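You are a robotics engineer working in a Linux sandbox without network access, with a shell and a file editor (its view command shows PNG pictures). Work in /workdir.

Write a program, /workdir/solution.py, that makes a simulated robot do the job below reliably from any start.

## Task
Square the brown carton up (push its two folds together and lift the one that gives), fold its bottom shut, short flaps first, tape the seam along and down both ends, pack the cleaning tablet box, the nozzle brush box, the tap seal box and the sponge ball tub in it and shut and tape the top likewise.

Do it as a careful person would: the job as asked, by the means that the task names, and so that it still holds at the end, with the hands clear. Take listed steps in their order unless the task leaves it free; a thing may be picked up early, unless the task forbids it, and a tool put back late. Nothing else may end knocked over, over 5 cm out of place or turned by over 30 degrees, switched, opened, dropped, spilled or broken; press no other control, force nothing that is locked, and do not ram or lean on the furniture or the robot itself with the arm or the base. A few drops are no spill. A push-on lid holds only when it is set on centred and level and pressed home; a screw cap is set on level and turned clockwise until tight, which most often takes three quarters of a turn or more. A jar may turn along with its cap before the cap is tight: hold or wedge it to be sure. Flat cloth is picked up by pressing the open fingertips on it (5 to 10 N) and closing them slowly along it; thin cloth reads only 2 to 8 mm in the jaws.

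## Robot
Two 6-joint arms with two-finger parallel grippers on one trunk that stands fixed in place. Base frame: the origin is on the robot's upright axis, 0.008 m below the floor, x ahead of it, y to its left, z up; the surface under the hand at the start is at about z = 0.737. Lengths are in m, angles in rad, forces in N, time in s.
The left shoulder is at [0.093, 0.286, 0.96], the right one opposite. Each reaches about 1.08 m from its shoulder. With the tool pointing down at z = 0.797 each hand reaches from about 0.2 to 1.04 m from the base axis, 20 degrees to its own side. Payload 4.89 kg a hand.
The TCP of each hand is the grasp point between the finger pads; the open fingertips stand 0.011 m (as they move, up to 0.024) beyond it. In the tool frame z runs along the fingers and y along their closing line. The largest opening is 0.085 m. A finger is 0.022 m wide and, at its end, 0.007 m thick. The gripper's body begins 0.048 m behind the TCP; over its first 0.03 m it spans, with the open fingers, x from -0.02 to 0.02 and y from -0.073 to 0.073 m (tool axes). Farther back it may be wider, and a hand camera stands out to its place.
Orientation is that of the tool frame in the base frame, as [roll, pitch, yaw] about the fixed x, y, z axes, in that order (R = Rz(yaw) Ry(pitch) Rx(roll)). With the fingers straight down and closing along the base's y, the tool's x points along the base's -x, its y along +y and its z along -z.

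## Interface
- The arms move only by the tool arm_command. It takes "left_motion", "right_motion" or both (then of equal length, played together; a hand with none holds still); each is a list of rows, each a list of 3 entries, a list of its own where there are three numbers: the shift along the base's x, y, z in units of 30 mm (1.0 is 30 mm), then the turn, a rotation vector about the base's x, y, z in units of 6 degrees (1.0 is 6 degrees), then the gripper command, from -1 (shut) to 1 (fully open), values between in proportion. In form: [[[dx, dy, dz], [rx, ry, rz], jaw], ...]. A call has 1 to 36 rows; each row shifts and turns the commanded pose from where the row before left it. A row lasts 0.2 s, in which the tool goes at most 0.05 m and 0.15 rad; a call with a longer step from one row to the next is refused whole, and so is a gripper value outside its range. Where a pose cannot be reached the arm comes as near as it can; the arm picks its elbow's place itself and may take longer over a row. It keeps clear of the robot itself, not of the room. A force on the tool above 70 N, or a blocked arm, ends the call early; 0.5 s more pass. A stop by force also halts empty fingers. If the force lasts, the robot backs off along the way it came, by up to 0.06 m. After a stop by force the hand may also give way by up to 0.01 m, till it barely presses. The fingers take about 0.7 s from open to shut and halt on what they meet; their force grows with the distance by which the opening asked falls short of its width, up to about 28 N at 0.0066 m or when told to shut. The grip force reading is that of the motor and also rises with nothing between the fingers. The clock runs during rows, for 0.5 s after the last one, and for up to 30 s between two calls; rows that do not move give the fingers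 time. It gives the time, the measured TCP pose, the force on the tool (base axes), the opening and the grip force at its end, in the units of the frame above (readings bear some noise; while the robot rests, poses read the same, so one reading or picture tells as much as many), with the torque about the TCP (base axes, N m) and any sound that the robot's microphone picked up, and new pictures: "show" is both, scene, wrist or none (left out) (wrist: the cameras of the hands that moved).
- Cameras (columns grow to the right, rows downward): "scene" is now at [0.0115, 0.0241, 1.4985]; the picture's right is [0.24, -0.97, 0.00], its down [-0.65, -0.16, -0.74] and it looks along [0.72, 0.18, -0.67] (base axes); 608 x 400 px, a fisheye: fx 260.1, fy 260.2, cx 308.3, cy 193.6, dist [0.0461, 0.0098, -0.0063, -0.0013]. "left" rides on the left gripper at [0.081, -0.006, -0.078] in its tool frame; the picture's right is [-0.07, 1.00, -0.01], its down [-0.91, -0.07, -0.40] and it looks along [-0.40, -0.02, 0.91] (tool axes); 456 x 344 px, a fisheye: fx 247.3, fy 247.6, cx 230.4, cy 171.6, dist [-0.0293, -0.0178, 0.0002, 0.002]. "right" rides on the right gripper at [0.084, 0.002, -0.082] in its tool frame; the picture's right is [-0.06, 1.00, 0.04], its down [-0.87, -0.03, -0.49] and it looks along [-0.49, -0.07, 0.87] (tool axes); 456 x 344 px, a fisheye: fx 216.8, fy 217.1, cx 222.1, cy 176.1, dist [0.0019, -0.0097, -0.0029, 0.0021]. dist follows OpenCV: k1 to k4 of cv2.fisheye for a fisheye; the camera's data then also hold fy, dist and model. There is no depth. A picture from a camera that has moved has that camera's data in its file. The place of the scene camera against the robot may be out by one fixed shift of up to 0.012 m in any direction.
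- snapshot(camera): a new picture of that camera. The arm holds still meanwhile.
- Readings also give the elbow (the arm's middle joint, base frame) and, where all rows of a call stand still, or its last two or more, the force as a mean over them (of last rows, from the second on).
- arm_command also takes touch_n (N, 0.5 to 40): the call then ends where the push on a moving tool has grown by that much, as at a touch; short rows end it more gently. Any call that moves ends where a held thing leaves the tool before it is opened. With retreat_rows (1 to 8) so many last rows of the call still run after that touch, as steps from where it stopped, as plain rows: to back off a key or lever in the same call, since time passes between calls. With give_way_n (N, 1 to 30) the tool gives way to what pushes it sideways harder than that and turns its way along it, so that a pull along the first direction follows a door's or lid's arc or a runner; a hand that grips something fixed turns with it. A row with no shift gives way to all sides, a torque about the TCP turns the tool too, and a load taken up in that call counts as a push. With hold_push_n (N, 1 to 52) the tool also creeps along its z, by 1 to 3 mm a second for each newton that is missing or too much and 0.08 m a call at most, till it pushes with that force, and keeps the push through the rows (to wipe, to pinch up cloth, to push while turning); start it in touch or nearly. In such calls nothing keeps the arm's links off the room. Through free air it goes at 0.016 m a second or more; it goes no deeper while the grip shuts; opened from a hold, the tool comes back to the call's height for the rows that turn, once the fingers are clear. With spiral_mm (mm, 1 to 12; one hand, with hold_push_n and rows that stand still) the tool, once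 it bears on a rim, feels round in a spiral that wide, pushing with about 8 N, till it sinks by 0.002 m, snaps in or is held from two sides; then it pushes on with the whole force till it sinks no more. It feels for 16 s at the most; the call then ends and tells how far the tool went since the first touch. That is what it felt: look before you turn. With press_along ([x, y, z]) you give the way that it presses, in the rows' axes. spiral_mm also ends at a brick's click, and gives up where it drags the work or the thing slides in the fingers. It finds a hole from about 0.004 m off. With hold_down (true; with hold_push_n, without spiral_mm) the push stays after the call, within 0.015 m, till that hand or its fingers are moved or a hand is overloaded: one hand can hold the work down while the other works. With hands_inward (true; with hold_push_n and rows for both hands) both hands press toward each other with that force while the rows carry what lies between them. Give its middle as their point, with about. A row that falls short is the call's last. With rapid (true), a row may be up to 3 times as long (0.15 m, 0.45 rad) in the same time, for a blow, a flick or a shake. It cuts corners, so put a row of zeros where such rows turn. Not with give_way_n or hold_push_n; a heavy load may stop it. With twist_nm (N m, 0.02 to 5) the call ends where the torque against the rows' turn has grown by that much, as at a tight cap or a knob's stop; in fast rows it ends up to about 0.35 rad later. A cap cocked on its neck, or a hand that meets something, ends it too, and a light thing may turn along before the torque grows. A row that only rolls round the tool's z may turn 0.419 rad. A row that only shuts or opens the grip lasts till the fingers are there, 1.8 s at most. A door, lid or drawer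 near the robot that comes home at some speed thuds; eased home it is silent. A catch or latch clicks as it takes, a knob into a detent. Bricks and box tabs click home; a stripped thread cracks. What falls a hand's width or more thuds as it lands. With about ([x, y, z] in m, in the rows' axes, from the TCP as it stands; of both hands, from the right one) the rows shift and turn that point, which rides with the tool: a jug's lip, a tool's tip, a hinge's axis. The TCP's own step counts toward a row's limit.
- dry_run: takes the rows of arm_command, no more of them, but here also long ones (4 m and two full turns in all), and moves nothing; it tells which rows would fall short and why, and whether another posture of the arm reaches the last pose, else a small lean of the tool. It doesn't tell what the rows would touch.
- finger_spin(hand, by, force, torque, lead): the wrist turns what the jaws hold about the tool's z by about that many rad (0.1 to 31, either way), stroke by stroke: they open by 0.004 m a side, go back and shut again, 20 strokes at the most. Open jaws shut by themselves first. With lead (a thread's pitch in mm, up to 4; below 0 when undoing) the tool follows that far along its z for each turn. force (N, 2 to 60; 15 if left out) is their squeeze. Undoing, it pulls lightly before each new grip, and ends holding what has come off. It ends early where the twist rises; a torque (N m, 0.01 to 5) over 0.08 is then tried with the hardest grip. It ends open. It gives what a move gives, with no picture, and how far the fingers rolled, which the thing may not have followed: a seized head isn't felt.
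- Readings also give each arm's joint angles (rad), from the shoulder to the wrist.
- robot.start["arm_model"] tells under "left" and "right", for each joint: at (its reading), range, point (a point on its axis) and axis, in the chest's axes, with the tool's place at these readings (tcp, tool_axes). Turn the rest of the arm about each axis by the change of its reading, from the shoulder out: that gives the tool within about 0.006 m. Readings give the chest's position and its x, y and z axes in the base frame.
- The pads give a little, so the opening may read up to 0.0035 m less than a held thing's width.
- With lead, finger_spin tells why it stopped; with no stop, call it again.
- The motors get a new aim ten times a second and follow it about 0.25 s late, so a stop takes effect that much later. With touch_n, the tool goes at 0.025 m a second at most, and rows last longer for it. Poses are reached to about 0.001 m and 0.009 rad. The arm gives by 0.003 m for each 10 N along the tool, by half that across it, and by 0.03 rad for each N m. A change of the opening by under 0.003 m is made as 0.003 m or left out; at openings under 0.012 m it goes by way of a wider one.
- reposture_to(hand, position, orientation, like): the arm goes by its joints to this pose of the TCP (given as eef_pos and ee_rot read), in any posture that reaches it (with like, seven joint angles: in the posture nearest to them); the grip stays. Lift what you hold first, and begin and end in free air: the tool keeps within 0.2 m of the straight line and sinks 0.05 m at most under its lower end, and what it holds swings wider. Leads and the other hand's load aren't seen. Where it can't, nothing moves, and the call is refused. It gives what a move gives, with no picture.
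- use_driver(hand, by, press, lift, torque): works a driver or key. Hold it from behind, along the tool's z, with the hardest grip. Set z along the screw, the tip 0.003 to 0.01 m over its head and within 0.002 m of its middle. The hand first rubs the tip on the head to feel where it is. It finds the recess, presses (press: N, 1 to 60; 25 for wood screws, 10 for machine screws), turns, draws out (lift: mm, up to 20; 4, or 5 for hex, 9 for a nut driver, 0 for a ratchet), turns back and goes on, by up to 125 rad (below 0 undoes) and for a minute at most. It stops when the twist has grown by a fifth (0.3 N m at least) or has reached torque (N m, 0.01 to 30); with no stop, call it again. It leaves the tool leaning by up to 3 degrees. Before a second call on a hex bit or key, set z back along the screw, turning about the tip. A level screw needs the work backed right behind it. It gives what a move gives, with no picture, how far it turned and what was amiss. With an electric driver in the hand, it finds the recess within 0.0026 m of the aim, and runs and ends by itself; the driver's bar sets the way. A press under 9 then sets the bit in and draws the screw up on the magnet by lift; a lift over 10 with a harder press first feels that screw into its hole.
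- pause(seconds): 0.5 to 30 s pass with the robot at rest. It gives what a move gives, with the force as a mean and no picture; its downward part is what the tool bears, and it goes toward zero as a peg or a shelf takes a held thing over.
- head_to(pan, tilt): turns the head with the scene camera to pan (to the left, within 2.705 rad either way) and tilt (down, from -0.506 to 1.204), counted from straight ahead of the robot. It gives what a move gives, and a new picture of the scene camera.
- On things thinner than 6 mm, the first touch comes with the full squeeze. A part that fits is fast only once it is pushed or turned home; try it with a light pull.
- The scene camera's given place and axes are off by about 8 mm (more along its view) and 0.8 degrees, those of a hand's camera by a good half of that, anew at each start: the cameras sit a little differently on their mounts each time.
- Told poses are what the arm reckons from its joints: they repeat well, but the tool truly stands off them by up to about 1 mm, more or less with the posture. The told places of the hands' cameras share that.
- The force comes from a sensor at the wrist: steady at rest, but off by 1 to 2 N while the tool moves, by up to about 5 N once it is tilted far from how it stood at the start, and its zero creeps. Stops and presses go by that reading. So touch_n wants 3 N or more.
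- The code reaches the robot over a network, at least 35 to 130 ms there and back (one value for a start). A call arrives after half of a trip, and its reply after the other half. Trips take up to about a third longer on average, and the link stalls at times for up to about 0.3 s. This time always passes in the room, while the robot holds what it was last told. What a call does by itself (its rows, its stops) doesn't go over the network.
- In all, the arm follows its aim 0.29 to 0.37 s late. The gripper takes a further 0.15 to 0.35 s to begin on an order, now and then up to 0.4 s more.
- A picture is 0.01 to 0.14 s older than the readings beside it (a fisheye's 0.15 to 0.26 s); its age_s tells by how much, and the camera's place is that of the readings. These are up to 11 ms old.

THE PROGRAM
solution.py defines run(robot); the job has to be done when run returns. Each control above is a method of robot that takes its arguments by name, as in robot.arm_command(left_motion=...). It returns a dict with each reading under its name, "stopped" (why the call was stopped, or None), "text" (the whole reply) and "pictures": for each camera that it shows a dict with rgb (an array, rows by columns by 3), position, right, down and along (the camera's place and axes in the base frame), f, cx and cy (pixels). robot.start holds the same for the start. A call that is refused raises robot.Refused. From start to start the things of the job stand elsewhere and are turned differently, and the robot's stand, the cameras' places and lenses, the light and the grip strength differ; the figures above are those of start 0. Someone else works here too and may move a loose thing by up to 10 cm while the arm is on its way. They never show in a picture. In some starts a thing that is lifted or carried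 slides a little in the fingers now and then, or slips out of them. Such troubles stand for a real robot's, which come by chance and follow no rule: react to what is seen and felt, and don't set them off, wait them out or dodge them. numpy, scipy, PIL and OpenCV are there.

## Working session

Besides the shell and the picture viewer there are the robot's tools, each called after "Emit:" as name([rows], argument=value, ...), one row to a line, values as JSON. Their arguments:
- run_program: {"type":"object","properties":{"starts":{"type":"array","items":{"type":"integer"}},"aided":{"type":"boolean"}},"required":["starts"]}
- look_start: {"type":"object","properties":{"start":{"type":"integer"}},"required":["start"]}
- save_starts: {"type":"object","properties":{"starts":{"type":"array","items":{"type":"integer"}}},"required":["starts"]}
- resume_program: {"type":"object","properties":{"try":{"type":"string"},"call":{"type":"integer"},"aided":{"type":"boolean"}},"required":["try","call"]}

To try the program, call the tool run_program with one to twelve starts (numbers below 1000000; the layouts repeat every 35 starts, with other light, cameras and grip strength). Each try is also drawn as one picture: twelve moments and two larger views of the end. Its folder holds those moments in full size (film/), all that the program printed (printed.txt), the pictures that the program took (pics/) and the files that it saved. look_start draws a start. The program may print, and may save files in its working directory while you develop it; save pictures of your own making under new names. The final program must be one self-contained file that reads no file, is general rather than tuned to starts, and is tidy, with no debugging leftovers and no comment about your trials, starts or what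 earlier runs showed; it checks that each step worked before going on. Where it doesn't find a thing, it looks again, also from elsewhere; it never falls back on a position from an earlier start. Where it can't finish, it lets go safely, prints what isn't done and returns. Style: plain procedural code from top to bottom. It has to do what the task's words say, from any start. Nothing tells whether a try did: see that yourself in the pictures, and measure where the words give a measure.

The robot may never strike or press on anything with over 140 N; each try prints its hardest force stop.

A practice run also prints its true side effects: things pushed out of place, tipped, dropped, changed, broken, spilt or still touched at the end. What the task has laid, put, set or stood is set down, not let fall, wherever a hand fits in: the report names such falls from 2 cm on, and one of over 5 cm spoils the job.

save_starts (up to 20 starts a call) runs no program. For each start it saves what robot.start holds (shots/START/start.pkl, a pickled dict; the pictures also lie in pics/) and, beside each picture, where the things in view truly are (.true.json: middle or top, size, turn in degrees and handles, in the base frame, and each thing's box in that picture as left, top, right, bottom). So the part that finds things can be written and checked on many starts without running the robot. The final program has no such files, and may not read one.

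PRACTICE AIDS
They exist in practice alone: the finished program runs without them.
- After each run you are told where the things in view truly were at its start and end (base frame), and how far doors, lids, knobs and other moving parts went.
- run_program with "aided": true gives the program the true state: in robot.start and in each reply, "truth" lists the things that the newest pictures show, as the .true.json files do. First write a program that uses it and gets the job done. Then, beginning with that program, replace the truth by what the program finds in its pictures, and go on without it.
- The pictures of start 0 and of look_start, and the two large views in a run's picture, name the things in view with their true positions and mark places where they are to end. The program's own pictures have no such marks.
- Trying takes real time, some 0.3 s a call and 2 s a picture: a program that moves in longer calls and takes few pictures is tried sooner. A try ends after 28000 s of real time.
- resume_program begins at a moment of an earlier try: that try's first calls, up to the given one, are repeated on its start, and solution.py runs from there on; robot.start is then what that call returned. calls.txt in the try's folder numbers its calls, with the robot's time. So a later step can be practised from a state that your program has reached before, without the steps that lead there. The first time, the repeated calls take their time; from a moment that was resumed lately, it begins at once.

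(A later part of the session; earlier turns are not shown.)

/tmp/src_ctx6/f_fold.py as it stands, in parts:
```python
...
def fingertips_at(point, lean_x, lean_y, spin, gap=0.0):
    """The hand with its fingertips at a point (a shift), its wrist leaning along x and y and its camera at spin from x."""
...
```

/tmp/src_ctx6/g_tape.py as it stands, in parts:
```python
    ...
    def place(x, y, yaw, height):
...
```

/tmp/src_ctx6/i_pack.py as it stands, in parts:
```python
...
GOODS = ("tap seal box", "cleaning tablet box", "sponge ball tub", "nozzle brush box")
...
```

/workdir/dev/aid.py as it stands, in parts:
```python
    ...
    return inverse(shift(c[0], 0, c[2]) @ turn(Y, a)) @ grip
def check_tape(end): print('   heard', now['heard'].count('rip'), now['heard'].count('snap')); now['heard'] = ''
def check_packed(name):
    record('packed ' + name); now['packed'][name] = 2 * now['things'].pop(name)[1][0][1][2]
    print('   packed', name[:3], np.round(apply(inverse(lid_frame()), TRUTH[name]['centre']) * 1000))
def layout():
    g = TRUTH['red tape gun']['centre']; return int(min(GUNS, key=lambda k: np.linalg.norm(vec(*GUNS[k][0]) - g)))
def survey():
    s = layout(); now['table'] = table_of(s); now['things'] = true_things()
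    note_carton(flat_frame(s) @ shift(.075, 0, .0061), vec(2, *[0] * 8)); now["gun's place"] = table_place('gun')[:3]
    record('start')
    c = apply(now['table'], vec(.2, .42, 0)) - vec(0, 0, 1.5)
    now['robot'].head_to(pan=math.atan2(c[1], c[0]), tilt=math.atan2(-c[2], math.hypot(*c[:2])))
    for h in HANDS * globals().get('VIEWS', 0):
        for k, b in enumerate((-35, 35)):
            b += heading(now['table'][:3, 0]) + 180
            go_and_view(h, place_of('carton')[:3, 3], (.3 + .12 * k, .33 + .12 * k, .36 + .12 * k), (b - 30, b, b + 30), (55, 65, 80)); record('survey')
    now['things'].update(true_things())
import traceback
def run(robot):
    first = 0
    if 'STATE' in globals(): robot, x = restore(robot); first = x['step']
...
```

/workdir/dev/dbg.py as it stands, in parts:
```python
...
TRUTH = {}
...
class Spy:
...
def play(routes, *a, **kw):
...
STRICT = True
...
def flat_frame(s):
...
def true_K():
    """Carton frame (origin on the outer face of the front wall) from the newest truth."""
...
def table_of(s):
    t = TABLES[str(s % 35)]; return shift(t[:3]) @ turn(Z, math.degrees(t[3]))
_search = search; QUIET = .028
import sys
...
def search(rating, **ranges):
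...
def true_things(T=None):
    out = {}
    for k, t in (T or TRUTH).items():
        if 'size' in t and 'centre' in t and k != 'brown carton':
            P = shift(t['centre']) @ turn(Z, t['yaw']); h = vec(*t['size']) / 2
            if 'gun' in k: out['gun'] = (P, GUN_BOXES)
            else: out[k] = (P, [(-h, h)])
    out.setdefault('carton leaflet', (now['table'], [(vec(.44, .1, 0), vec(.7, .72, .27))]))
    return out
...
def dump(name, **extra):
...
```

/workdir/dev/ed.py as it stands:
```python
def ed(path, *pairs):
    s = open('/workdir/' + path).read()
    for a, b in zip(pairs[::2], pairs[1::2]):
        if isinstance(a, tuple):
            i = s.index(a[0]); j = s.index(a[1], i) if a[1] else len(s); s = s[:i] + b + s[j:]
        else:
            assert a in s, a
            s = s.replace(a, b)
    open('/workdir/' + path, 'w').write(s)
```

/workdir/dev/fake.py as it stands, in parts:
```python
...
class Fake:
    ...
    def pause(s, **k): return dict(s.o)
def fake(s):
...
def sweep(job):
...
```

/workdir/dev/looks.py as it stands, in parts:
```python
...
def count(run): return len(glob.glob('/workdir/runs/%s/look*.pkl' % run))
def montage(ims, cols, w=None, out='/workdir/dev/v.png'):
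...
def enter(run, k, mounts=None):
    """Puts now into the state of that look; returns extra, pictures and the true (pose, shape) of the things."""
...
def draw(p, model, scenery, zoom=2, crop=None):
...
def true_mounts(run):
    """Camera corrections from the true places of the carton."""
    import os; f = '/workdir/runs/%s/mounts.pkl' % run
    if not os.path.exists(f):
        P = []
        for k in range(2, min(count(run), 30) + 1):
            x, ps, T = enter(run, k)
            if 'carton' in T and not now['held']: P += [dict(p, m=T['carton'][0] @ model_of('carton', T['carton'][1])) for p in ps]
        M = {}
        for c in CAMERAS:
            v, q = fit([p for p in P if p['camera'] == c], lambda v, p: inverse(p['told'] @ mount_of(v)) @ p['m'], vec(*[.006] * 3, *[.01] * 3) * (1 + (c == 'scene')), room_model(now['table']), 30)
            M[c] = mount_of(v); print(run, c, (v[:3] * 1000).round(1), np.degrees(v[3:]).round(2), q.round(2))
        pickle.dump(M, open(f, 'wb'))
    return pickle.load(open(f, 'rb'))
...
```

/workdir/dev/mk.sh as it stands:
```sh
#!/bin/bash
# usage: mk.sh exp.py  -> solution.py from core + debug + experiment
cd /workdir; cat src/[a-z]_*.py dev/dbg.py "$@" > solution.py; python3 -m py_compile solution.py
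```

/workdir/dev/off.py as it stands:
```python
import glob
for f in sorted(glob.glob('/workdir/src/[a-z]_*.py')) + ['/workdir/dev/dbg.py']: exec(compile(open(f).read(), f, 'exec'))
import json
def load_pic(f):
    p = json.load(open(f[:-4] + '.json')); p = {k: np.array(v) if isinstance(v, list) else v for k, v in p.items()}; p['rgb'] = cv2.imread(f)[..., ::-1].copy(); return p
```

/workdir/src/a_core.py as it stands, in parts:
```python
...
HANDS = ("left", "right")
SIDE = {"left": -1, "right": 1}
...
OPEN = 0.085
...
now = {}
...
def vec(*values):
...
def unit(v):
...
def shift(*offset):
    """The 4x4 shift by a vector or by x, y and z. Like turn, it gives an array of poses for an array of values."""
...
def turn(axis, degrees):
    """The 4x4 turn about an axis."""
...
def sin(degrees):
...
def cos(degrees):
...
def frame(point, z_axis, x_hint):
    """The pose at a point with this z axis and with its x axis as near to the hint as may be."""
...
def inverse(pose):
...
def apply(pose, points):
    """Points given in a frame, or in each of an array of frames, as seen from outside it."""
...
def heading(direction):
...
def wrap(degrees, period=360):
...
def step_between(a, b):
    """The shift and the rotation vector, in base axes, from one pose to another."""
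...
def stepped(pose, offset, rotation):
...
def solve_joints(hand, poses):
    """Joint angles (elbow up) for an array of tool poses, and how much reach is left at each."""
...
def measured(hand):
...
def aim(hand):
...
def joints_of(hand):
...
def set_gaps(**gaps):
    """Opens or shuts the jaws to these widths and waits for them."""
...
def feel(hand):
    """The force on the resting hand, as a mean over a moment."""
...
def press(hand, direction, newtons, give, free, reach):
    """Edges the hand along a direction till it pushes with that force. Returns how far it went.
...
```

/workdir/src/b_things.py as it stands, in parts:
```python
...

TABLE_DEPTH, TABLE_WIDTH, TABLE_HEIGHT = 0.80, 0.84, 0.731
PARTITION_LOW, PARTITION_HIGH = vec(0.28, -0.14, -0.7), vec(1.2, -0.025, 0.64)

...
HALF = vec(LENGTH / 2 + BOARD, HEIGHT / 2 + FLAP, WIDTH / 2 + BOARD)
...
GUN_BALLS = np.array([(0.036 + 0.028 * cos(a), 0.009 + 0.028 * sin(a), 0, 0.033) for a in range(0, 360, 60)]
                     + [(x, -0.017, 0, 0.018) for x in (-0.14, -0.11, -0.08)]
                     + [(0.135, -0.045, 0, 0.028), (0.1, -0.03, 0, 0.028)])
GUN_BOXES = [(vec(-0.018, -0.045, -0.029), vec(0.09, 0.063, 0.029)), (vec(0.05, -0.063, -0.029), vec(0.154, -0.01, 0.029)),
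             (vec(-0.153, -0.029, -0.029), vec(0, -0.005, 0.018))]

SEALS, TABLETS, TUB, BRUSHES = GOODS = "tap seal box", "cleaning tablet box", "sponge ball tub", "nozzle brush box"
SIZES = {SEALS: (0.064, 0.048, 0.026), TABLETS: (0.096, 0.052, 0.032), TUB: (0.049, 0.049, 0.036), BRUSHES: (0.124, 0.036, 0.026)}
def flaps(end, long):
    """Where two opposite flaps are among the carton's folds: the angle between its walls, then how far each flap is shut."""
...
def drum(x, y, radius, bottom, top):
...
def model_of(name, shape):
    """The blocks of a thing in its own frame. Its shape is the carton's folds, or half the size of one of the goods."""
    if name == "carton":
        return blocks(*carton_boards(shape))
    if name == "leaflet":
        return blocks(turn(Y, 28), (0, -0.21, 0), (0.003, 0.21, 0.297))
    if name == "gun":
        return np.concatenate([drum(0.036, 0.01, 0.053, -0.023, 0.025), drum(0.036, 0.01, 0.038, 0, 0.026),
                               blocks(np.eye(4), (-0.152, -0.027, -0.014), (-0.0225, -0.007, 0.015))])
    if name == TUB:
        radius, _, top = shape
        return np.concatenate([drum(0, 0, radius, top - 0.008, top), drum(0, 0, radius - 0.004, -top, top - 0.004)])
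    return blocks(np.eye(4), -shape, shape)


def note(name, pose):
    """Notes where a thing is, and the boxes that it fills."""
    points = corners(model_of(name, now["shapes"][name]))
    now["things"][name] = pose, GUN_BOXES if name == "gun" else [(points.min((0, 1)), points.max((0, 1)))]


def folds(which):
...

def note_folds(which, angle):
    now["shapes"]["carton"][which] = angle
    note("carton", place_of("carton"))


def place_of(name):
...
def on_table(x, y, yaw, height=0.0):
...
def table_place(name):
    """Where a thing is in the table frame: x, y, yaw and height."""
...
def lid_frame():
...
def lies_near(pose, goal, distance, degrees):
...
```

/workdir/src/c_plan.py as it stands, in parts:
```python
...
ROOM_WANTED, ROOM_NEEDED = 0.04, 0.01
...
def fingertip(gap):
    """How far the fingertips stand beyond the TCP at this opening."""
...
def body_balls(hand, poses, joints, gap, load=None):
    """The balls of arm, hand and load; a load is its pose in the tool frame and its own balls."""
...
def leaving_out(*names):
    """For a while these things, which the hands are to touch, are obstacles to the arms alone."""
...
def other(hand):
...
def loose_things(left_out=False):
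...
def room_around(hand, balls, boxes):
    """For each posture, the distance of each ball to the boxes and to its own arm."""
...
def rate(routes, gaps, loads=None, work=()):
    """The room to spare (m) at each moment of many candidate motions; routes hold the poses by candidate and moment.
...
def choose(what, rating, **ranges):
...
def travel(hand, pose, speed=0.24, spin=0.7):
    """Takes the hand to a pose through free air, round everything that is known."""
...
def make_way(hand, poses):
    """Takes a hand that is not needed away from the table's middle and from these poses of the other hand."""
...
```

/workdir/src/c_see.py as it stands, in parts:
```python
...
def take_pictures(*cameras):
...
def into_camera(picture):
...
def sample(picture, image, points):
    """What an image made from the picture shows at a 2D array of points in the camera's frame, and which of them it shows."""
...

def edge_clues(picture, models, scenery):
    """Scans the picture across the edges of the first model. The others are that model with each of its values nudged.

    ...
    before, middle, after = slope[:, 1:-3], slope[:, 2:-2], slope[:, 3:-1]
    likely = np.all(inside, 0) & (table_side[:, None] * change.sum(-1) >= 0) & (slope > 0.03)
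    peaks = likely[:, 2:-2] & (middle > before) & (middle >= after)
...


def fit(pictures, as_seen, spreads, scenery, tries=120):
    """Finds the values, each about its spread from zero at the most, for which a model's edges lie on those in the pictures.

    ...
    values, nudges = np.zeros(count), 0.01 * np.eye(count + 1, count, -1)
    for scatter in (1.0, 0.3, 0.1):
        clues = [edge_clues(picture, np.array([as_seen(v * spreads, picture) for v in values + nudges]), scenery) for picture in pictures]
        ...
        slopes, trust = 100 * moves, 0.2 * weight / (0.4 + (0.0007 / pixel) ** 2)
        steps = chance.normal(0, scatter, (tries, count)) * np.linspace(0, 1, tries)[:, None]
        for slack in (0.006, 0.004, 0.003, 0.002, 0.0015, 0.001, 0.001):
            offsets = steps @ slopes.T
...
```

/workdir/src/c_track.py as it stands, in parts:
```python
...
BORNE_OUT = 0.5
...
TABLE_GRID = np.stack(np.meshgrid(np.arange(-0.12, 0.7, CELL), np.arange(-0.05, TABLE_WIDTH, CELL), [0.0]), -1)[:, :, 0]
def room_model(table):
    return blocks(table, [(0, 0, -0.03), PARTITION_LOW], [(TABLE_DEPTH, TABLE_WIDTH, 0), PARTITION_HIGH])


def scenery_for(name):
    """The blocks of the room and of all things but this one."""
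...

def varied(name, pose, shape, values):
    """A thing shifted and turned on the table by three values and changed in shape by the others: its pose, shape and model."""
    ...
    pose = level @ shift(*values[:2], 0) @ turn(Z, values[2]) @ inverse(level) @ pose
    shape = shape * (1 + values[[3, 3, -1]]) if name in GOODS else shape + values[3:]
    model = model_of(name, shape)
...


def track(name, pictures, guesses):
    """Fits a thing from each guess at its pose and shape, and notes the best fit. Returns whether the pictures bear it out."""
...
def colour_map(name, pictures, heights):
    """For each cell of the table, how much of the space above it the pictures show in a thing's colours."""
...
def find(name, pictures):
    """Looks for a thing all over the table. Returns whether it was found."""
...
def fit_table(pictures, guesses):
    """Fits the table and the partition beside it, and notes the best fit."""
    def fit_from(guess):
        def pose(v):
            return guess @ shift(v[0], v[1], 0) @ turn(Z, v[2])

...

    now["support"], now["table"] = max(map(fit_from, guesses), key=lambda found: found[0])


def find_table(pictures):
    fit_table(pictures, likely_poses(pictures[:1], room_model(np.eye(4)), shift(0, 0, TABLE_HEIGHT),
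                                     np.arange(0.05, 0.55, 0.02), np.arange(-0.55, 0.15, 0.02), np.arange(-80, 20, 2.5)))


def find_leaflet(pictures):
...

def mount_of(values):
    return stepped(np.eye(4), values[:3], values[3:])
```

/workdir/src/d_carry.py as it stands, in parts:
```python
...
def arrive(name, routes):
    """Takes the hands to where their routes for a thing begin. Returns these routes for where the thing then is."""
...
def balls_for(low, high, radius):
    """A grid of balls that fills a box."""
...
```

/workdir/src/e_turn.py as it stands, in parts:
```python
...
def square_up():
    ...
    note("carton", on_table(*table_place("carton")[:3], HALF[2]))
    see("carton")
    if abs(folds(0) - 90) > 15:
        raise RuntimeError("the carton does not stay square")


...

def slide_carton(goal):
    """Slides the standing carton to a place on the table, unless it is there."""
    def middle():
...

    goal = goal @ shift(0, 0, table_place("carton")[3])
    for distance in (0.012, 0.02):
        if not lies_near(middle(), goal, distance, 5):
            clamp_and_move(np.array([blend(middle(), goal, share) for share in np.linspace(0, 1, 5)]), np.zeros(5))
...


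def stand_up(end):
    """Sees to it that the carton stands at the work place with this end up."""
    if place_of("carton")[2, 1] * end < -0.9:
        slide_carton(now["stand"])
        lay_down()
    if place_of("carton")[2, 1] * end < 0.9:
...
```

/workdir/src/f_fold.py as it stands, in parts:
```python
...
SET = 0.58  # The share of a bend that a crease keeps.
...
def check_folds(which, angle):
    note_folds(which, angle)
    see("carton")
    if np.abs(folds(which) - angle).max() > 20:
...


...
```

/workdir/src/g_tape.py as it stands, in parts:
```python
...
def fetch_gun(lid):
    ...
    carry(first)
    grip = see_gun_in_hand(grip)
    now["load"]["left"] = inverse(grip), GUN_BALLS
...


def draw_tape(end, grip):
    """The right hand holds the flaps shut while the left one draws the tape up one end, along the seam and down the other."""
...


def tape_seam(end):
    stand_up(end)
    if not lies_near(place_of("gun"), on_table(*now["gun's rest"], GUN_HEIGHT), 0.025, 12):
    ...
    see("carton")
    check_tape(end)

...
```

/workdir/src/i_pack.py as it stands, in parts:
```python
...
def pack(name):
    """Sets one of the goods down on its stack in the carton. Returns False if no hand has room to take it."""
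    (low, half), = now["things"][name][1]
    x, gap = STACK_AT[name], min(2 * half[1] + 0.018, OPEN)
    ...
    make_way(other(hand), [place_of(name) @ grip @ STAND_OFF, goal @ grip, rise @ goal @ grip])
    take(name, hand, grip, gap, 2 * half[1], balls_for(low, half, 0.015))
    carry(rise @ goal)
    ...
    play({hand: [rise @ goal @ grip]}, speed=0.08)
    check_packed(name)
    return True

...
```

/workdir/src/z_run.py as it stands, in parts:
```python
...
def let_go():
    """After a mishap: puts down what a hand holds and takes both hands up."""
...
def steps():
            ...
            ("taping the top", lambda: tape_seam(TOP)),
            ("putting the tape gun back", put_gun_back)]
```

View /workdir/dev/v.png

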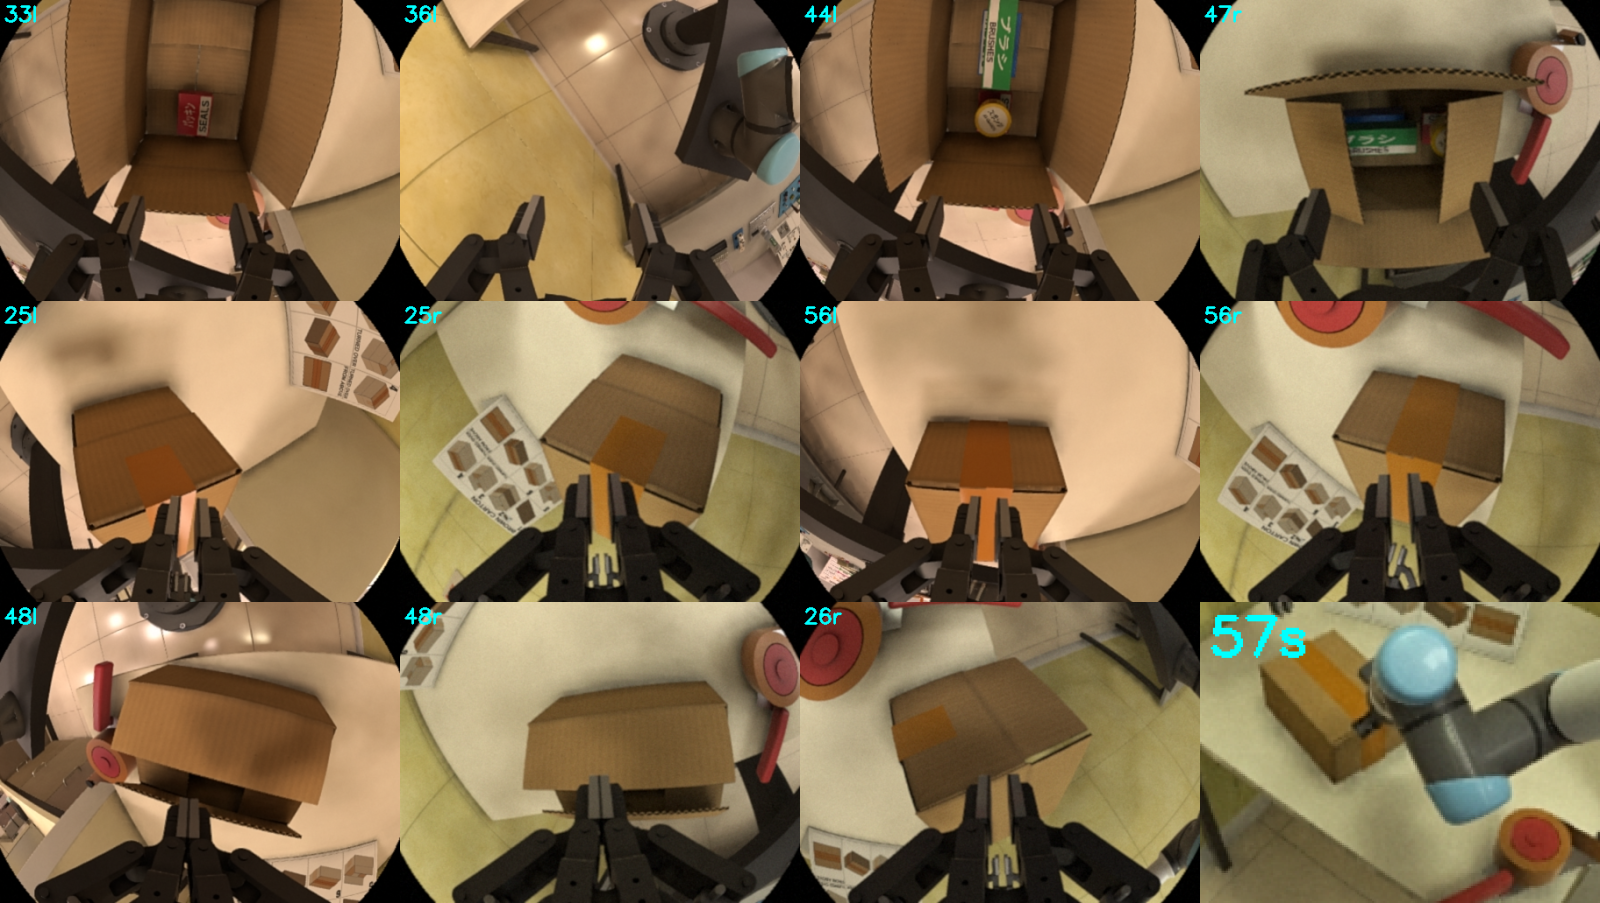

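```bash
cd /workdir && cat > src/c_view.py <<'EOF'


def calibrate(pictures, cameras):
    """Fits how these cameras sit on their mounts, together with the place of the carton that the pictures show."""
    def mounts(values):
        return {**now["mounts"], **{camera: now["mounts"][camera] @ nudge(values[6 * k + 3:]) for k, camera in enumerate(cameras)}}

    def as_seen(values, picture):
        return inverse(picture["told"] @ mounts(values)[picture["camera"]]) @ slid(place_of("carton"), values) @ model

    model = model_of("carton", now["shapes"]["carton"])
    spreads = np.hstack([vec(0.005, 0.005, 1) * (cameras != ("scene",))]
                        + [np.repeat([0.01, 0.011] if camera == "scene" else [0.005, 0.006], 3) for camera in cameras])
    values, support = fit(pictures, as_seen, spreads, scenery_for("carton"))
    now["support"] = support[3:].min()
    if support[3:].min() < BORNE_OUT:
        raise RuntimeError("the cameras do not agree on the carton")
    now["mounts"] = mounts(values)
    note("carton", slid(place_of("carton"), values))


# ---------------------------------------------------------------- looking

def go_and_view(hands, target, **ranges):
    """Points the camera of one of these hands at a place. Returns that hand.

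    The ranges are for the distance, bearing and elevation that it looks from, and for the way that the hand faces."""
    def pose(distance, bearing, elevation, facing):
        camera = shift(target) @ turn(Z, bearing) @ turn(Y, -90 - elevation) @ turn(Z, bearing - facing) @ shift(0, 0, -distance)
        return camera @ turn(Y, 20) @ shift(-0.082, 0, 0.08)

    def rating(hand, poses):
        joints, _ = solve_joints(hand, poses[:, 0])
        room = room_around(hand, body_balls(hand, poses[:, 0], joints, OPEN), loose_things()).min(1, keepdims=True)
        return np.hstack([rate({hand: poses}, now["gap"]), room - 0.015,
                          0.05 - 0.005 * np.linalg.norm(joints - joints_of(hand), axis=1, keepdims=True)])

    plans = {hand: search(lambda **settings: rating(hand, pose(**settings)), **ranges) for hand in hands}
    hand = max(hands, key=lambda hand: plans[hand][1])
    chosen, spare = plans[hand]
    if spare < ROOM_NEEDED:
        raise RuntimeError("there is no room to take a look")
    make_way(other(hand), [pose(**chosen)])
    travel(hand, pose(**chosen))
    return hand


def feel_table():
    """Finds the table's height by touching the flat carton on it."""
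    x, y, _, height = table_place("carton")

    def route(**leans):
        return fingertips_at(shift(apply(place_of("carton"), vec(0.02, 0, height))) @ shift(0, 0, vec(0.06, 0.02, -0.025)), 0, 0, **leans)

    now["gap"]["left"] = 0
    with leaving_out("carton"):
        poses = route(**choose("touch the carton", lambda spin: rate({"left": route(spin=spin)[:, :2]}, now["gap"]), spin=(-180, 0, 180)))
    poses = arrive("carton", {"left": poses})["left"]
    play({"left": poses[:2]}, speed=0.05)
    free = feel("left")
    if not play({"left": poses[2:]}, speed=0.007, touch_n=4):
        raise RuntimeError("the left hand does not meet the carton")
    press("left", -Z, 4, 0.0003, free, 0.006)
    rise = shift(0, 0, measured("left")[2, 3] - fingertip(0) - 2 * height - now["table"][2, 3])
    now["table"] = rise @ now["table"]
    note("carton", rise @ place_of("carton"))
    play({"left": poses[:1]}, speed=0.08)


def survey():
    """Finds the table, the cameras' true places and all the things."""
    now["table"] = shift(0, 0, TABLE_HEIGHT)
    find_table(take_pictures("scene"))
    sight = apply(now["table"], vec(0.2, TABLE_WIDTH / 2, 0)) - now["robot"].start["pictures"]["scene"]["position"]
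    now["robot"].head_to(pan=math.atan2(sight[1], sight[0]), tilt=min(math.asin(-unit(sight)[2]), 1.1))
    now["things"] = {"leaflet": (on_table(0.6, 0.42, 0), [(vec(-0.2, -0.33, 0), vec(0.15, 0.33, 0.27))])}
    if not find("carton", take_pictures("scene")):
        search_for("carton")
    pictures, first = [], None
    for hand in HANDS:
        for facing, distance in ((-110, 0.27), (0, 0.42), (110, 0.27)):
            facing = SIDE[hand] * (facing - 90)
            go_and_view([hand], place_of("carton")[:3, 3], distance=distance + vec(-0.05, 0, 0.05), elevation=(55, 65, 85),
                        bearing=facing + vec(90, 180, 270), facing=facing + vec(-30, 0, 30))
            pictures += take_pictures(hand)
        if hand == "left":
            if not find("carton", pictures):
                raise RuntimeError("the carton is not to be seen")
            calibrate(pictures, ("left",))
            calibrate(take_pictures("scene"), ("scene",))
            feel_table()
    pictures += clear_view()
    for cameras in (HANDS, ("scene",), CAMERAS):
        calibrate([picture for picture in pictures if picture["camera"] in cameras], cameras)
    fit_table(pictures, [now["table"]])
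    find_leaflet(pictures)
    for name in ("gun", *GOODS):
        if not find(name, pictures):
            search_for(name)
    now["gun's place"] = table_place("gun")[:3]


def clear_view():
    """Takes both hands off the table. Returns a picture of the scene."""
    for hand in HANDS:
        make_way(hand, [aim(other(hand))])
    return take_pictures("scene")


def search_for(name):
    """Looks for a thing with the scene camera and a hand's: where its colours show, and then from all over the table."""
    for spot in (None, (0.2, 0.6), (0.2, 0.25), (0.35, 0.6), (0.35, 0.25)):
        pictures = clear_view()
        evidence = cv2.GaussianBlur(colour_map(name, pictures, [0.015]), (0, 0), 4 if name in GOODS else 10)
        x, y = spot or np.clip(TABLE_GRID.reshape(-1, 3)[evidence.argmax(), :2], (0.05, 0.15), (0.35, 0.7))
        hand = go_and_view(HANDS, apply(now["table"], vec(x, y, 0)), distance=(0.38 if name == "carton" else 0.25, 0.38, 0.5),
                           elevation=(50, 75, 90), bearing=(0, 180, 360), facing=(-180, 0, 180))
        if find(name, pictures + take_pictures(hand)):
            return
    raise RuntimeError(f"the {name} is nowhere to be seen")


def see(name, *shapes):
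    """Sees anew where a thing is and what shape it has, which may also be about one of these."""
    near = [hand for hand in HANDS if np.linalg.norm(aim(hand)[:3, 3] - place_of(name)[:3, 3]) < 0.4]
    if not track(name, take_pictures("scene", *near), [(place_of(name), shape) for shape in (now["shapes"][name], *shapes)]):
        if now["held"]:
            raise RuntimeError(f"the {name} has moved")
        search_for(name)


def see_off_table(name, pose, hand):
    """Where a thing is that should be at this pose near a hand, or None if it is not there."""
    model = model_of(name, now["shapes"][name])
    values, support = fit(take_pictures(hand), lambda v, picture: into_camera(picture) @ pose @ nudge(v) @ model,
                          np.repeat([0.005, 0.05], 3), scenery_for(name))
    now["support"] = support[:2].min()
    return pose @ nudge(values) if support[:2].min() > 0.7 * BORNE_OUT else None
EOF
python3 - <<'EOF'
import sys; sys.path.insert(0,'/workdir/dev')
from ed import ed
ed('src/c_view.py','pictures, first = [], None','pictures = []','x, y, _, height = table_place("carton")','height = table_place("carton")[3]','def route(**leans):','def route(spin):','0, 0, **leans)','0, 0, spin)','route(spin=spin)','route(spin)')
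ed('src/b_things.py','0.80, 0.84, 0.731','0.80, 0.85, 0.731','vec(0.28, -0.14, -0.7), vec(1.2, -0.025, 0.64)','vec(0.285, -0.135, -0.7), vec(1.2, -0.015, 0.634)',
 'turn(Y, 28), (0, -0.21, 0), (0.003, 0.21, 0.297)','turn(Y, 29.5), (0, -0.21, 0), (0.002, 0.21, 0.307)',
 ('GUN_BOXES = [','SEALS, TABLETS'),'''BOXES = {"gun": np.array([[(-0.018, -0.045, -0.029), (0.09, 0.063, 0.029)], [(0.05, -0.063, -0.029), (0.154, -0.01, 0.029)],
                          [(-0.153, -0.029, -0.029), (0, -0.005, 0.018)]]),
         "leaflet": np.array([[(0.05 * k, -0.21, 0), (0.2, 0.21, 0.09 * (k + 1))] for k in range(3)])}

''','GUN_BOXES if name == "gun" else [(points.min((0, 1)), points.max((0, 1)))]','BOXES.get(name, [(points.min((0, 1)), points.max((0, 1)))])')
ed('src/c_track.py','(0, 0, -0.03), PARTITION_LOW','(0, 0, -0.002), PARTITION_LOW',
 ('def varied','    shape = shape *'),'''def slid(pose, values):
    """A pose shifted over the table, along and across its x axis, by two values and turned on the spot by a third."""
    level = frame(pose[:3, 3], Z, pose[:3, 0])
    return level @ shift(*values[:2], 0) @ turn(Z, values[2]) @ inverse(level) @ pose


def nudge(values):
    return stepped(np.eye(4), values[:3], values[3:6])


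def varied(name, pose, shape, values):
    """A thing that rests on the table, slid by three values and changed in shape by the others: its pose, shape and model."""
    pose = slid(pose, values)
''',('\n\ndef mount_of',None),'',
 ('        def pose(v):','    now["support"], now'),'''        values, support = fit(pictures, lambda v, picture: into_camera(picture) @ room_model(slid(guess, v)),
                              vec(0.015, 0.015, 1.5), np.zeros((0, 4, 4)))
        return support.mean(), slid(guess, values)

''','pictures[:1], room_model(np.eye(4)), shift(0, 0, TABLE_HEIGHT),','pictures, room_model(np.eye(4)), shift(0, 0, TABLE_HEIGHT),')
ed('src/c_view.py','    now["table"] = shift(0, 0, TABLE_HEIGHT)\n','')
ed('src/g_tape.py',('    grip = see_gun_in_hand','def draw_tape'),'''    gun = see_off_table("gun", measured("left") @ inverse(grip), "left")
    if gun is None or not lies_near(gun, first, 0.025, 14):
        raise RuntimeError("the gun does not sit right in the hand")
    now["load"]["left"] = inverse(measured("left")) @ gun, GUN_BALLS
    return inverse(gun) @ measured("left")


''','def tape_seam(end):\n    stand_up(end)','''def check_tape(end):
    """Looks from both ends whether the flaps stay shut and the seam and the ends are more orange than the board beside them."""
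    lid, shares = lid_frame(), []
    band = np.array([(HALF[0], 0, -z) for z in (0.012, 0.02, 0.028)] + [(x, 0, -0.002) for x in (0.1, 0.08, 0.06, 0.04, 0.02)])
    for side in SIDE.values():
        out = lid @ turn(Z, 90 - 90 * side)
        hand = go_and_view(HANDS, apply(out, band[3]), distance=(0.17, 0.2, 0.28), elevation=(35, 50, 62),
                           bearing=heading(out[:3, 0]) + vec(-35, 0, 35), facing=heading(out[:3, 0]) + vec(120, 180, 240))
        picture, = take_pictures(hand)
        points = apply(into_camera(picture) @ out, band[:, None] + np.outer([-0.01, 0.01, -0.045, 0.045], Y))
        orange = sample(picture, picture["tones"], points)[0] @ vec(1, 0, -1)
        shares += list(orange[:, :2].min(1) - orange[:, 2:].mean(1))
    now["support"] = np.array(shares)
    see("carton", with_folds(flaps(end, True), SET * 90))
    if folds(flaps(end, True)).min() < 80 or np.sort(shares)[1] < 0.08:
        raise RuntimeError("the tape does not lie along the seam and down both ends")


def tape_seam(end):
    stand_up(end, 0.005)''','''    see("carton")
    check_tape''','    check_tape')
ed('src/b_things.py','''def note_folds(which, angle):
    now["shapes"]["carton"][which] = angle''','''def with_folds(which, angle):
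    angles = now["shapes"]["carton"].copy()
    angles[which] = angle
    return angles


def note_folds(which, angle):
    now["shapes"]["carton"] = with_folds(which, angle)''')
ed('src/f_fold.py','''    note_folds(which, angle)
    see("carton")''','''    before = now["shapes"]["carton"]
    note_folds(which, angle)
    see("carton", before, *[with_folds(flap, before[flap]) for flap in which])''')
ed('src/e_turn.py','def slide_carton(goal):','def slide_carton(goal, tolerance=0.012):','''(0.012, 0.02):
        if not lies_near(middle(), goal, distance, 5)''','''(tolerance, 2 * tolerance):
        if not lies_near(middle(), goal, distance, 400 * tolerance)''','def stand_up(end):','def stand_up(end, tolerance=0.012):','''over")
    slide_carton(now["stand"])''','''over")
    slide_carton(now["stand"], tolerance)''')
ed('src/i_pack.py','    check_packed(name)\n','''    if see_off_table(name, goal, hand) is None:
        raise RuntimeError(f"the {name} does not lie where it was put")
    now["packed"][name] = 2 * half[2]
    del now["things"][name]
''')
EOF
cat > dev/v3.py <<'EOF'
exec(open('/workdir/dev/looks.py').read())
from multiprocessing import Pool
import os
E=float(os.environ.get('E',1))
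def job(a):
    global BORNE_OUT; BORNE_OUT=0
    r,k=a; M=true_mounts(r); rng=np.random.default_rng(k); x,ps,T=enter(r,k,M); nm=x['what']
    if nm not in T: return ''
    P,sh=T[nm]; near=[p for p in ps if p['camera']=='scene' or np.linalg.norm(aim(p['camera'])[:3,3]-P[:3,3])<.4]; R=[]
    for i in range(4):
        a=rng.uniform(0,360); G=slid(P,vec(.02*cos(a),.02*sin(a),rng.choice([-8,8]))*E); s=sh.copy()
        if nm=='carton' and abs(P[2,1])>.5: s[0]+=rng.normal(0,3); s[flaps(np.sign(P[2,1]),False)[0]:][:4]+=rng.normal(0,4,4)*(abs(sh[flaps(np.sign(P[2,1]),False)[0]:][:4]-90)>3)
        if nm=='gun': s=vec()
        if nm in GOODS: s=s*(1+rng.normal(0,.03))
        track(nm,near,[(G,s)]); Q=place_of(nm); d=now['shapes'][nm]-sh if nm!='gun' else vec(0)
        R.append((np.linalg.norm((Q-P)[:3,3])*1000,abs(wrap(heading(Q[:3,0])-heading(P[:3,0])))*(nm!=TUB),abs(d).max()*(1000 if nm in GOODS else 1),now['support']))
    R=np.array(R); ok=(R[:,0]<4)&(R[:,1]<3)
    return '%d%s %s%s;'%(k,nm[:2],'%.1f/%.1f/%.0f/%d'%(*R[ok,:3].max(0),100*R[ok,3].min()) if ok.any() else '',''.join(' !%d/%d/%d'%(b[0],b[1],100*b[3]) for b in R[~ok]))
with Pool(2) as P:
    for r in sys.argv[1:]: t=time.time(); print(r,*[o for o in P.imap(job,[(r,k) for k in range(1,count(r)+1)]) if o],'%ds'%(time.time()-t))
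EOF
export OMP_NUM_THREADS=1 OPENBLAS_NUM_THREADS=1; sed -i 's/(P, GUN_BOXES)/(P, BOXES["gun"])/' dev/dbg.py; python3 dev/v3.py 077_start4 077_start22
```

```text
077_start4 6gu 0.5/0.0/0/71; 7gu 0.6/0.2/0/60 !12/0/38 !5/7/33; 8ca 0.6/0.1/0/66; 9ca 0.5/0.0/0/69; 10ca 0.6/0.0/0/72; 11ca 0.7/0.0/0/79; 12ca 1.3/0.3/0/77; 13ca 0.4/0.1/1/76; 14ca 0.4/0.1/1/81; 15ca 0.4/0.1/17/67; 16ca 0.5/0.0/2/76; 17ca 0.2/0.1/1/71; 18ca 0.4/0.0/2/83; 19ca 0.4/0.1/2/77; 20gu 1.0/0.4/0/66 !6/10/54 !6/11/59 !5/9/54; 22ca 1.3/0.1/21/51; 23ca 0.8/0.1/3/62; 24ca 0.4/0.5/4/71; 25ca 0.5/0.1/2/73; 26ca 0.6/0.2/0/79; 27ca 2.1/0.5/0/69 !37/1/34; 28ca 0.9/0.2/1/67; 29ca 1.5/0.1/14/66; 30ca 0.4/0.2/0/72; 31ta 1.4/0.2/1/78; 32ca 0.4/0.2/1/72; 34cl 0.6/0.7/1/81; 35ca 0.5/0.2/1/71; 37no 1.0/0.2/1/69; 38ca 0.6/0.2/1/75; 40sp 0.9/0.0/1/58 !10/0/49 !11/0/46 !40/0/30; 41sp 0.8/0.0/1/65; 42sp 0.7/0.0/1/66; 43ca 0.4/0.2/1/72; 45ca 0.4/0.0/1/76; 46ca 0.5/0.1/1/74; 47ca 0.3/0.1/1/78; 48ca 0.3/0.2/1/80; 49ca 0.4/0.2/1/72; 50ca 0.4/0.2/2/72; 51gu 1.0/0.1/0/69 !7/13/58; 53ca 0.9/0.1/1/67; 54ca 0.7/0.1/2/70; 55ca 0.6/0.5/4/72; 56ca 0.6/0.2/4/68; 57ca 0.3/0.1/4/66; 58gu 0.3/0.3/0/62; 59gu 0.8/0.1/0/70; 18s
077_start22 6gu 0.4/0.0/0/72; 7gu 0.6/0.5/0/67; 8ca 0.8/0.1/0/70; 9ca 0.7/0.1/0/63; 10ca 0.8/0.1/0/63; 11ca 0.8/0.0/0/62; 12ca 1.0/0.0/0/79; 13ca 0.7/0.1/0/78; 14ca 0.7/0.1/0/75; 15ca 0.8/0.0/1/80; 16ca 0.7/0.1/2/81; 17ca 0.7/0.1/1/80; 18ca 0.9/0.2/1/79; 19ca 0.7/0.1/2/69; 20ca 0.7/0.0/2/73; 21ca 0.6/0.1/1/67; 22ca 0.9/0.1/1/81; 23ca 1.0/0.2/0/76; 24gu 0.6/0.4/0/67 !5/8/64; 8s
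```

```bash
cd /workdir && python3 - <<'EOF'
import sys; sys.path.insert(0,'/workdir/dev')
from ed import ed
ed('src/c_see.py','scenery, tries=120):','scenery):','for scatter in (1.0, 0.3, 0.1):','for scatter, share in ((2, 1), (2, 1), (2, 0.35), (1, 0.35), (0.1, 1)):',
'''        steps = chance.normal(0, scatter, (tries, count)) * np.linspace(0, 1, tries)[:, None]
''','''        tries = np.clip(150000 // len(pixel), 60, 500), count
        steps = chance.normal(0, np.linspace([0], [scatter], tries[0]), tries) * (chance.random(tries) < share)
''')
ed('dev/looks.py',"room_model(now['table']), 30)","room_model(now['table']))")
ed('dev/v3.py',"    return '%d%s %s%s;'","    if ok.all() and R[:,0].max()<1.5 and R[:,2].max()<5 and R[:,3].min()>.62: return '.'\n    return '%d%s %s%s;'",'range(4)','range(6)')
EOF
export OMP_NUM_THREADS=1 OPENBLAS_NUM_THREADS=1; python3 dev/v3.py 077_start4 077_start22; E=3.5 python3 dev/v3.py 077_start4 | tr ';' '\n' | grep -E '![0-9]+/[0-9]+/([5-9][0-9]|4[5-9])' | tr '\n' ';'
```

```text
077_start4 . 7gu 0.6/0.2/0/60; . . . . . . . . . 17ca 0.3/0.2/27/68; . . . 22ca 1.3/0.1/1/58; . . . . 27ca 2.2/0.4/0/69; . . . . . . . . . 40sp 0.8/0.0/1/58 !9/0/54 !10/0/50 !10/0/47 !10/0/48 !10/0/53; . . . . . . . . . . . . . . . 58gu 0.3/0.3/0/58; . 55s
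077_start22 . . . . . . . . . . . . . . . . . . . 22s
077_start4 6gu  !96/10/23 !18/28/32 !30/48/46 !64/30/10 !72/21/8 !68/27/19; 19ca 0.9/0.2/9/67 !87/28/9 !7/0/53 !40/17/20 !77/26/12; 20gu  !22/35/51 !58/35/18 !86/23/13 !58/35/18 !71/19/13 !22/33/45; 51gu  !44/35/20 !22/34/51 !78/24/9 !71/33/8 !72/26/15 !54/23/21;
```

```bash
cd /workdir && cat > /tmp/a.py <<'EOF'
exec(open('/workdir/dev/looks.py').read())
r='077_start4'; M=true_mounts(r); BORNE_OUT=0
ims=[]
x,ps,T=enter(r,40,M); P,sh=T[TUB]; ims.append(draw(ps[1],P@model_of(TUB,sh),scenery_for(TUB),6,300))
for a in range(0,360,45):
    track(TUB,ps[:2],[(slid(P,vec(.02*cos(a),.02*sin(a),0)),sh)]); print(((place_of(TUB)-P)[:3,3]*1000).round(),(now['shapes'][TUB]/sh).round(2),round(now['support'],2),end=';')
    if len(ims)<2 and not lies_near(place_of(TUB),P,.005,99): ims.append(draw(ps[1],place_of(TUB)@model_of(TUB,now['shapes'][TUB]),scenery_for(TUB),6,300))
x,ps,T=enter(r,17,M); P,sh=T['carton']; rng=np.random.default_rng(1)
for i in range(12):
    s=sh.copy(); s[1:5]+=rng.normal(0,4,4)
    track('carton',ps,[(slid(P,vec(.02*cos(i*30),.02*sin(i*30),8)),s)]); d=now['shapes']['carton']-sh
    if abs(d).max()>8 and len(ims)<4: print(d.round()); ims+=[draw(p,place_of('carton')@model_of('carton',now['shapes']['carton']),scenery_for('carton'),2,300) for p in ps[1:]]
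montage(ims,4)
EOF
python3 /tmp/a.py
```

```text
[11.  2.  0.] [0.99 0.99 1.  ] 0.45;[11.  2. -0.] [0.99 0.99 1.  ] 0.45;[11.  2.  0.] [0.99 0.99 1.  ] 0.45;[ 1. -0.  0.] [0.98 0.98 1.  ] 0.47;[ 1. -0.  0.] [0.98 0.98 1.  ] 0.47;[ 1. -0.  0.] [0.98 0.98 1.  ] 0.47;[10.  1.  0.] [0.98 0.98 1.  ] 0.46;[10.  2.  0.] [0.98 0.98 1.  ] 0.46;
```

View /workdir/dev/v.png

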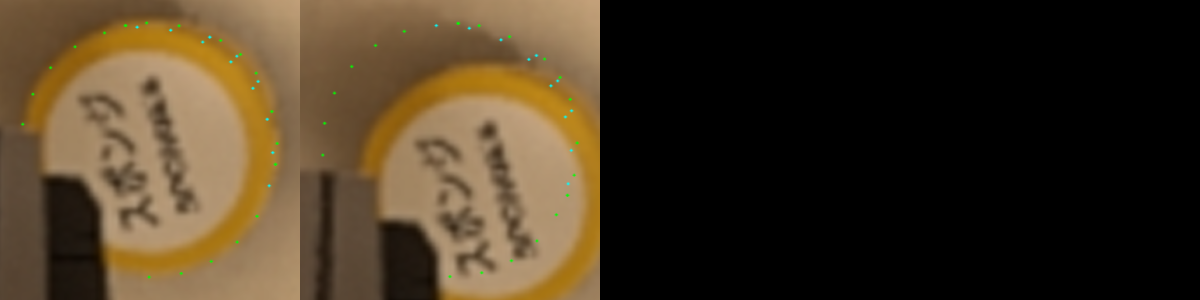

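```bash
cd /workdir && python3 - <<'EOF'
import sys; sys.path.insert(0,'/workdir/dev')
from ed import ed
ed('src/c_see.py','(table_side[:, None] * change.sum(-1) >= 0)','((table_side[:, None, None] * change).max(-1) >= 0)')
ed('src/b_things.py','drum(0, 0, radius, top - 0.008, top), drum(0, 0, radius - 0.004, -top, top - 0.004)])','''drum(0, 0, radius, top - 0.008, top), drum(0, 0, 0.79 * radius, 0, top + 0.0008),
                               drum(0, 0, radius - 0.004, -top, top - 0.004)])''')
ed('src/i_pack.py','(low, half), = now["things"][name][1]','half = now["shapes"][name]','balls_for(low, half','balls_for(-half, half')
ed('src/z_run.py','''gun back", put_gun_back)]
''','''gun back", put_gun_back),
            ("taking the hands away", clear_view)]


def attempt(what, step):
    """Tries a step, again after a mishap. Returns whether it worked."""
    for count in range(4):
        try:
            if count:
                let_go()
            step()
            return True
        except (RuntimeError, now["robot"].Refused) as trouble:
            print(f"Trouble while {what}: {trouble}")
    return False


def run(robot):
    begin(robot)
    waiting = steps()
    while waiting and attempt(*waiting[0]):
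        waiting.pop(0)
    if waiting:
        attempt("letting go", let_go)
        print("Not done: " + ", ".join(dict(waiting)))
    else:
        print("The carton is packed and taped.")
''')
ed('dev/dbg.py',"return shift(t[:3]) @ turn(Z, math.degrees(t[3]))\n_search","return shift(t[:3]) @ turn(Z, math.degrees(t[3])) @ shift(0, -.01, 0)\n_search")
EOF
cat > dev/hy.py <<'EOF'

# vision-driven run that only logs against the truth
import traceback
LOOKS = [0]; STRICT = False; QUIET = .016
def true_carton():
    K, th = true_K(); B = K @ shift(.075 * cos(th), 0, .0035 + .075 * sin(th)); f = now['shapes']['carton'].copy(); f[0] = th
    for i, k in enumerate('%s %s flap' % (w, e) for e in ('bottom', 'top') for w in ('left', 'right', 'front', 'back')):
        if k in TRUTH and TRUTH[k]['n'] == now['robot'].n: f[i + 1] = TRUTH[k]['now']
    return B, f
def off(a, b):
    d, r = step_between(a, b); return '(%.0f %.0f %.0f|%.0f)' % (*(d * 1000), np.degrees(np.linalg.norm(r)))
_take = take_pictures
def take_pictures(*cameras):
    n0 = now['robot'].n; P = _take(*cameras); n = now['robot'].n
    for t in TRUTH.values():
        if t['n'] > n0: t['n'] = n
    LOOKS[0] += 1; f = sys._getframe(1)
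    dump('look%03d.pkl' % LOOKS[0], what=f.f_locals.get('name', f.f_code.co_name), truth={k: t for k, t in TRUTH.items() if t['n'] == n}, by=' '.join(sys._getframe(i).f_code.co_name for i in (1, 2, 3)),
         pictures={p['camera']: dict({k: v for k, v in p.items() if k not in ('tones', 'balls')}, rgb=cv2.imencode('.png', p['rgb'])[1]) for p in P})
    return P
def versus(name, pose):
    try:
        if name == 'carton': P, f = true_carton(); e = np.abs(f - now['shapes'][name]).max()
        else:
            P = true_things({k: t for k, t in TRUTH.items() if t['n'] == now['robot'].n or name in GOODS or 'stand' not in now})[name][0]; e = 0
            if name == TUB: P[:3, :3] = pose[:3, :3]
            if name in GOODS and P[:3, 0] @ pose[:3, 0] < 0: P = P @ turn(Z, 180)
    except Exception: return ''
    return ('' if lies_near(P, pose, .0027, 2) else ' ERR' + off(P, pose)) + (' fold%.0f' % e if e > 7 else '')
_track = track
def track(name, pictures, guesses):
    old = now['things'].get(name); ok = _track(name, pictures, guesses); msg = ''
    if ok and old and name != 'leaflet' and not lies_near(old[0], place_of(name), .012, 6): msg += ' moved' + off(old[0], place_of(name))
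    if ok and len(pictures) > 1 and ('stand' in now or len(pictures) > 3): msg += versus(name, place_of(name))
    if msg or now['support'] < .56: print('  L%d %s %.2f%s' % (LOOKS[0], name[:3], now['support'], msg))
    return ok
_sot = see_off_table
def see_off_table(name, pose, hand):
    P = _sot(name, pose, hand); msg = '' if P is None else versus(name, P) + ('' if lies_near(P, pose, .005, 3) else ' slid' + off(pose, P))
    if msg or now['support'] < .5: print('  L%d off-table %s %.2f%s' % (LOOKS[0], name[:3], now['support'], msg))
    return P
_see = see
def see(name, *shapes):
    if np.ndim(now.get('support', 0)): print('  tape', *np.sort(now['support'])[[0, 1, 8]].round(2), 'rip', now['heard'].count('rip'), 'snap', now['heard'].count('snap')); now['heard'] = ''
    _see(name, *shapes)
_steps = steps
def steps():
    def wrapped(i, name, step):
        def f():
            now['reading'] = now['robot'].pause(seconds=.5)
            if i not in DONE: dump('s%d.pkl' % i, step=i); print('S%d@%d' % (i, now['robot'].n), end=' '); DONE.add(i)
            try: step()
            except Exception as e:
                print('[%d] L%d' % (now['robot'].n, LOOKS[0]), '/'.join(f.name for f in traceback.extract_tb(e.__traceback__)[1:]), end=' '); raise
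            if i == 0: print('table %.4f' % now['table'][2, 3])
        return name, f
    return [wrapped(i, *s) for i, s in enumerate(_steps())][FIRST[0]:globals().get('LAST', 99)]
DONE = set(); FIRST = [0]; _begin = begin
def begin(robot):
    _begin(Spy(robot))
    if 'STATE' in globals():
        import base64, zlib
        n, extra = pickle.loads(zlib.decompress(base64.b64decode(STATE))); n.pop('reading'); now.update(n); FIRST[0] = extra['step']
EOF
export OMP_NUM_THREADS=1 OPENBLAS_NUM_THREADS=1; python3 dev/v3.py 077_start4
cat > dev/t11.py <<'EOF'
exec(open('/workdir/dev/fake.py').read())
import os
QUIET=float(os.environ.get('Q',.015)); STRICT=False
def see(name,*a): pass
def see_off_table(name,pose,hand): return pose
def close_on(name,hand,width): set_gaps(**{hand:width})
def still_held(): return True
def press(*a): return .002
def take_pictures(*c): return [dict(camera=k,told=np.eye(4),tones=0) for k in c]
def sample(p,i,points): return np.zeros(points.shape)+np.outer([1,1,0,0],X),
def calibrate(*a): pass
def fit_table(*a): pass
def feel_table(): pass
Fake.head_to=lambda s,**k: dict(s.o)
def job(robot,T,s):
    global find_table,find,find_leaflet
    TT=true_things(T); now['things']={}
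    def find_table(p): now['table']=table_of(s)
    def find_leaflet(p):
        L=T.get('carton leaflet'); note('leaflet',shift(*L['centre'][:2],now['table'][2,3])@turn(Z,L['yaw']+90)@shift(-.098,0,0) if L else on_table(.47,.42,0))
    def find(name,p):
        if name=='carton': note(name,flat_frame(s)@shift(.075,0,.0061))
        else:
            if name in GOODS: now['shapes'][name]=TT[name][1][0][1]
            note(name,TT[name][0])
        return True
    for name,step in steps()[:int(os.environ.get('N',99))]: step()
sweep(job)
EOF
python3 dev/t11.py 4 22 | cut -c1-200
```

```text
077_start4 . . . . . . . . . . . 17ca 0.3/0.2/27/68; . . . 22ca 1.3/0.1/1/59; . . . . 27ca 2.2/0.4/0/69; . . . . . . . . . . . . . . . . . . . . . . . . . . . 50s
 4 39 40 32 40 33 40 33 40 40 40 40 40 40 -15 40 40 40 40 40 40 40 40 33 40 40 40 40 40 40 40 40 40 40 40 40 40 40 38 40 0 40 40 0 40 40 40 30 40 40 40 40 40 40 40 40 32 40 40 40 (47s)
  plan plan  -0.016@11/14 twist=-1 camer=1 sway=0.00 | 0l.reach=-0.016@11
  plan pack spo 0.000@1/6 side=-1 lean=14 spin=-176 | 1l.room=0.000@1 1l.reach=0.000@1 1l.joints=0.001@1 3r.joints=0.001@0
  plan pack spo 0.000@1/6 side=-1 lean=14 spin=-176 | 1l.room=0.000@1 1l.reach=0.000@1 1l.joints=0.001@1 3r.joints=0.001@0
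22 40 40 32 40 39 40 40 40 40 20 11 37 40 -16 40 40 40 40 40 39 40 40 40 33 40 20 40 40 40 40 40 38 40 21 37 40 40 30 40 39 40 22 40 40 31 40 20 40 40 40 40 40 38 40 38 37 40 40 (46s)
  plan lay_out_work  0.011@3/4 x=0.11 y=0.08 yaw=-20 | 0l.room=0.011@1
  plan plan  -0.016@1/14 twist=1 camer=-1 sway=17 | 0r.things=-0.016@1
  [71] model: ['left body 0.011'] take 68
  [72] model: ['left body 0.011'] set_gaps 263
  [93] model: ['left body 0.011'] put 101
  [94] model: ['left body 0.011'] set_gaps 263
  [200] model: ['left body 0.011'] take 68
  [201] model: ['left body 0.011'] set_gaps 263
  [223] model: ['left body 0.011'] put 101
  [224] model: ['left body 0.011'] set_gaps 263
```

```bash
cd /workdir; dev/mk.sh dev/hy.py && export OMP_NUM_THREADS=1 OPENBLAS_NUM_THREADS=1 && (nohup nice python3 dev/t11.py > /tmp/sw3.txt 2>&1 &)
```

```text
(no output)
```

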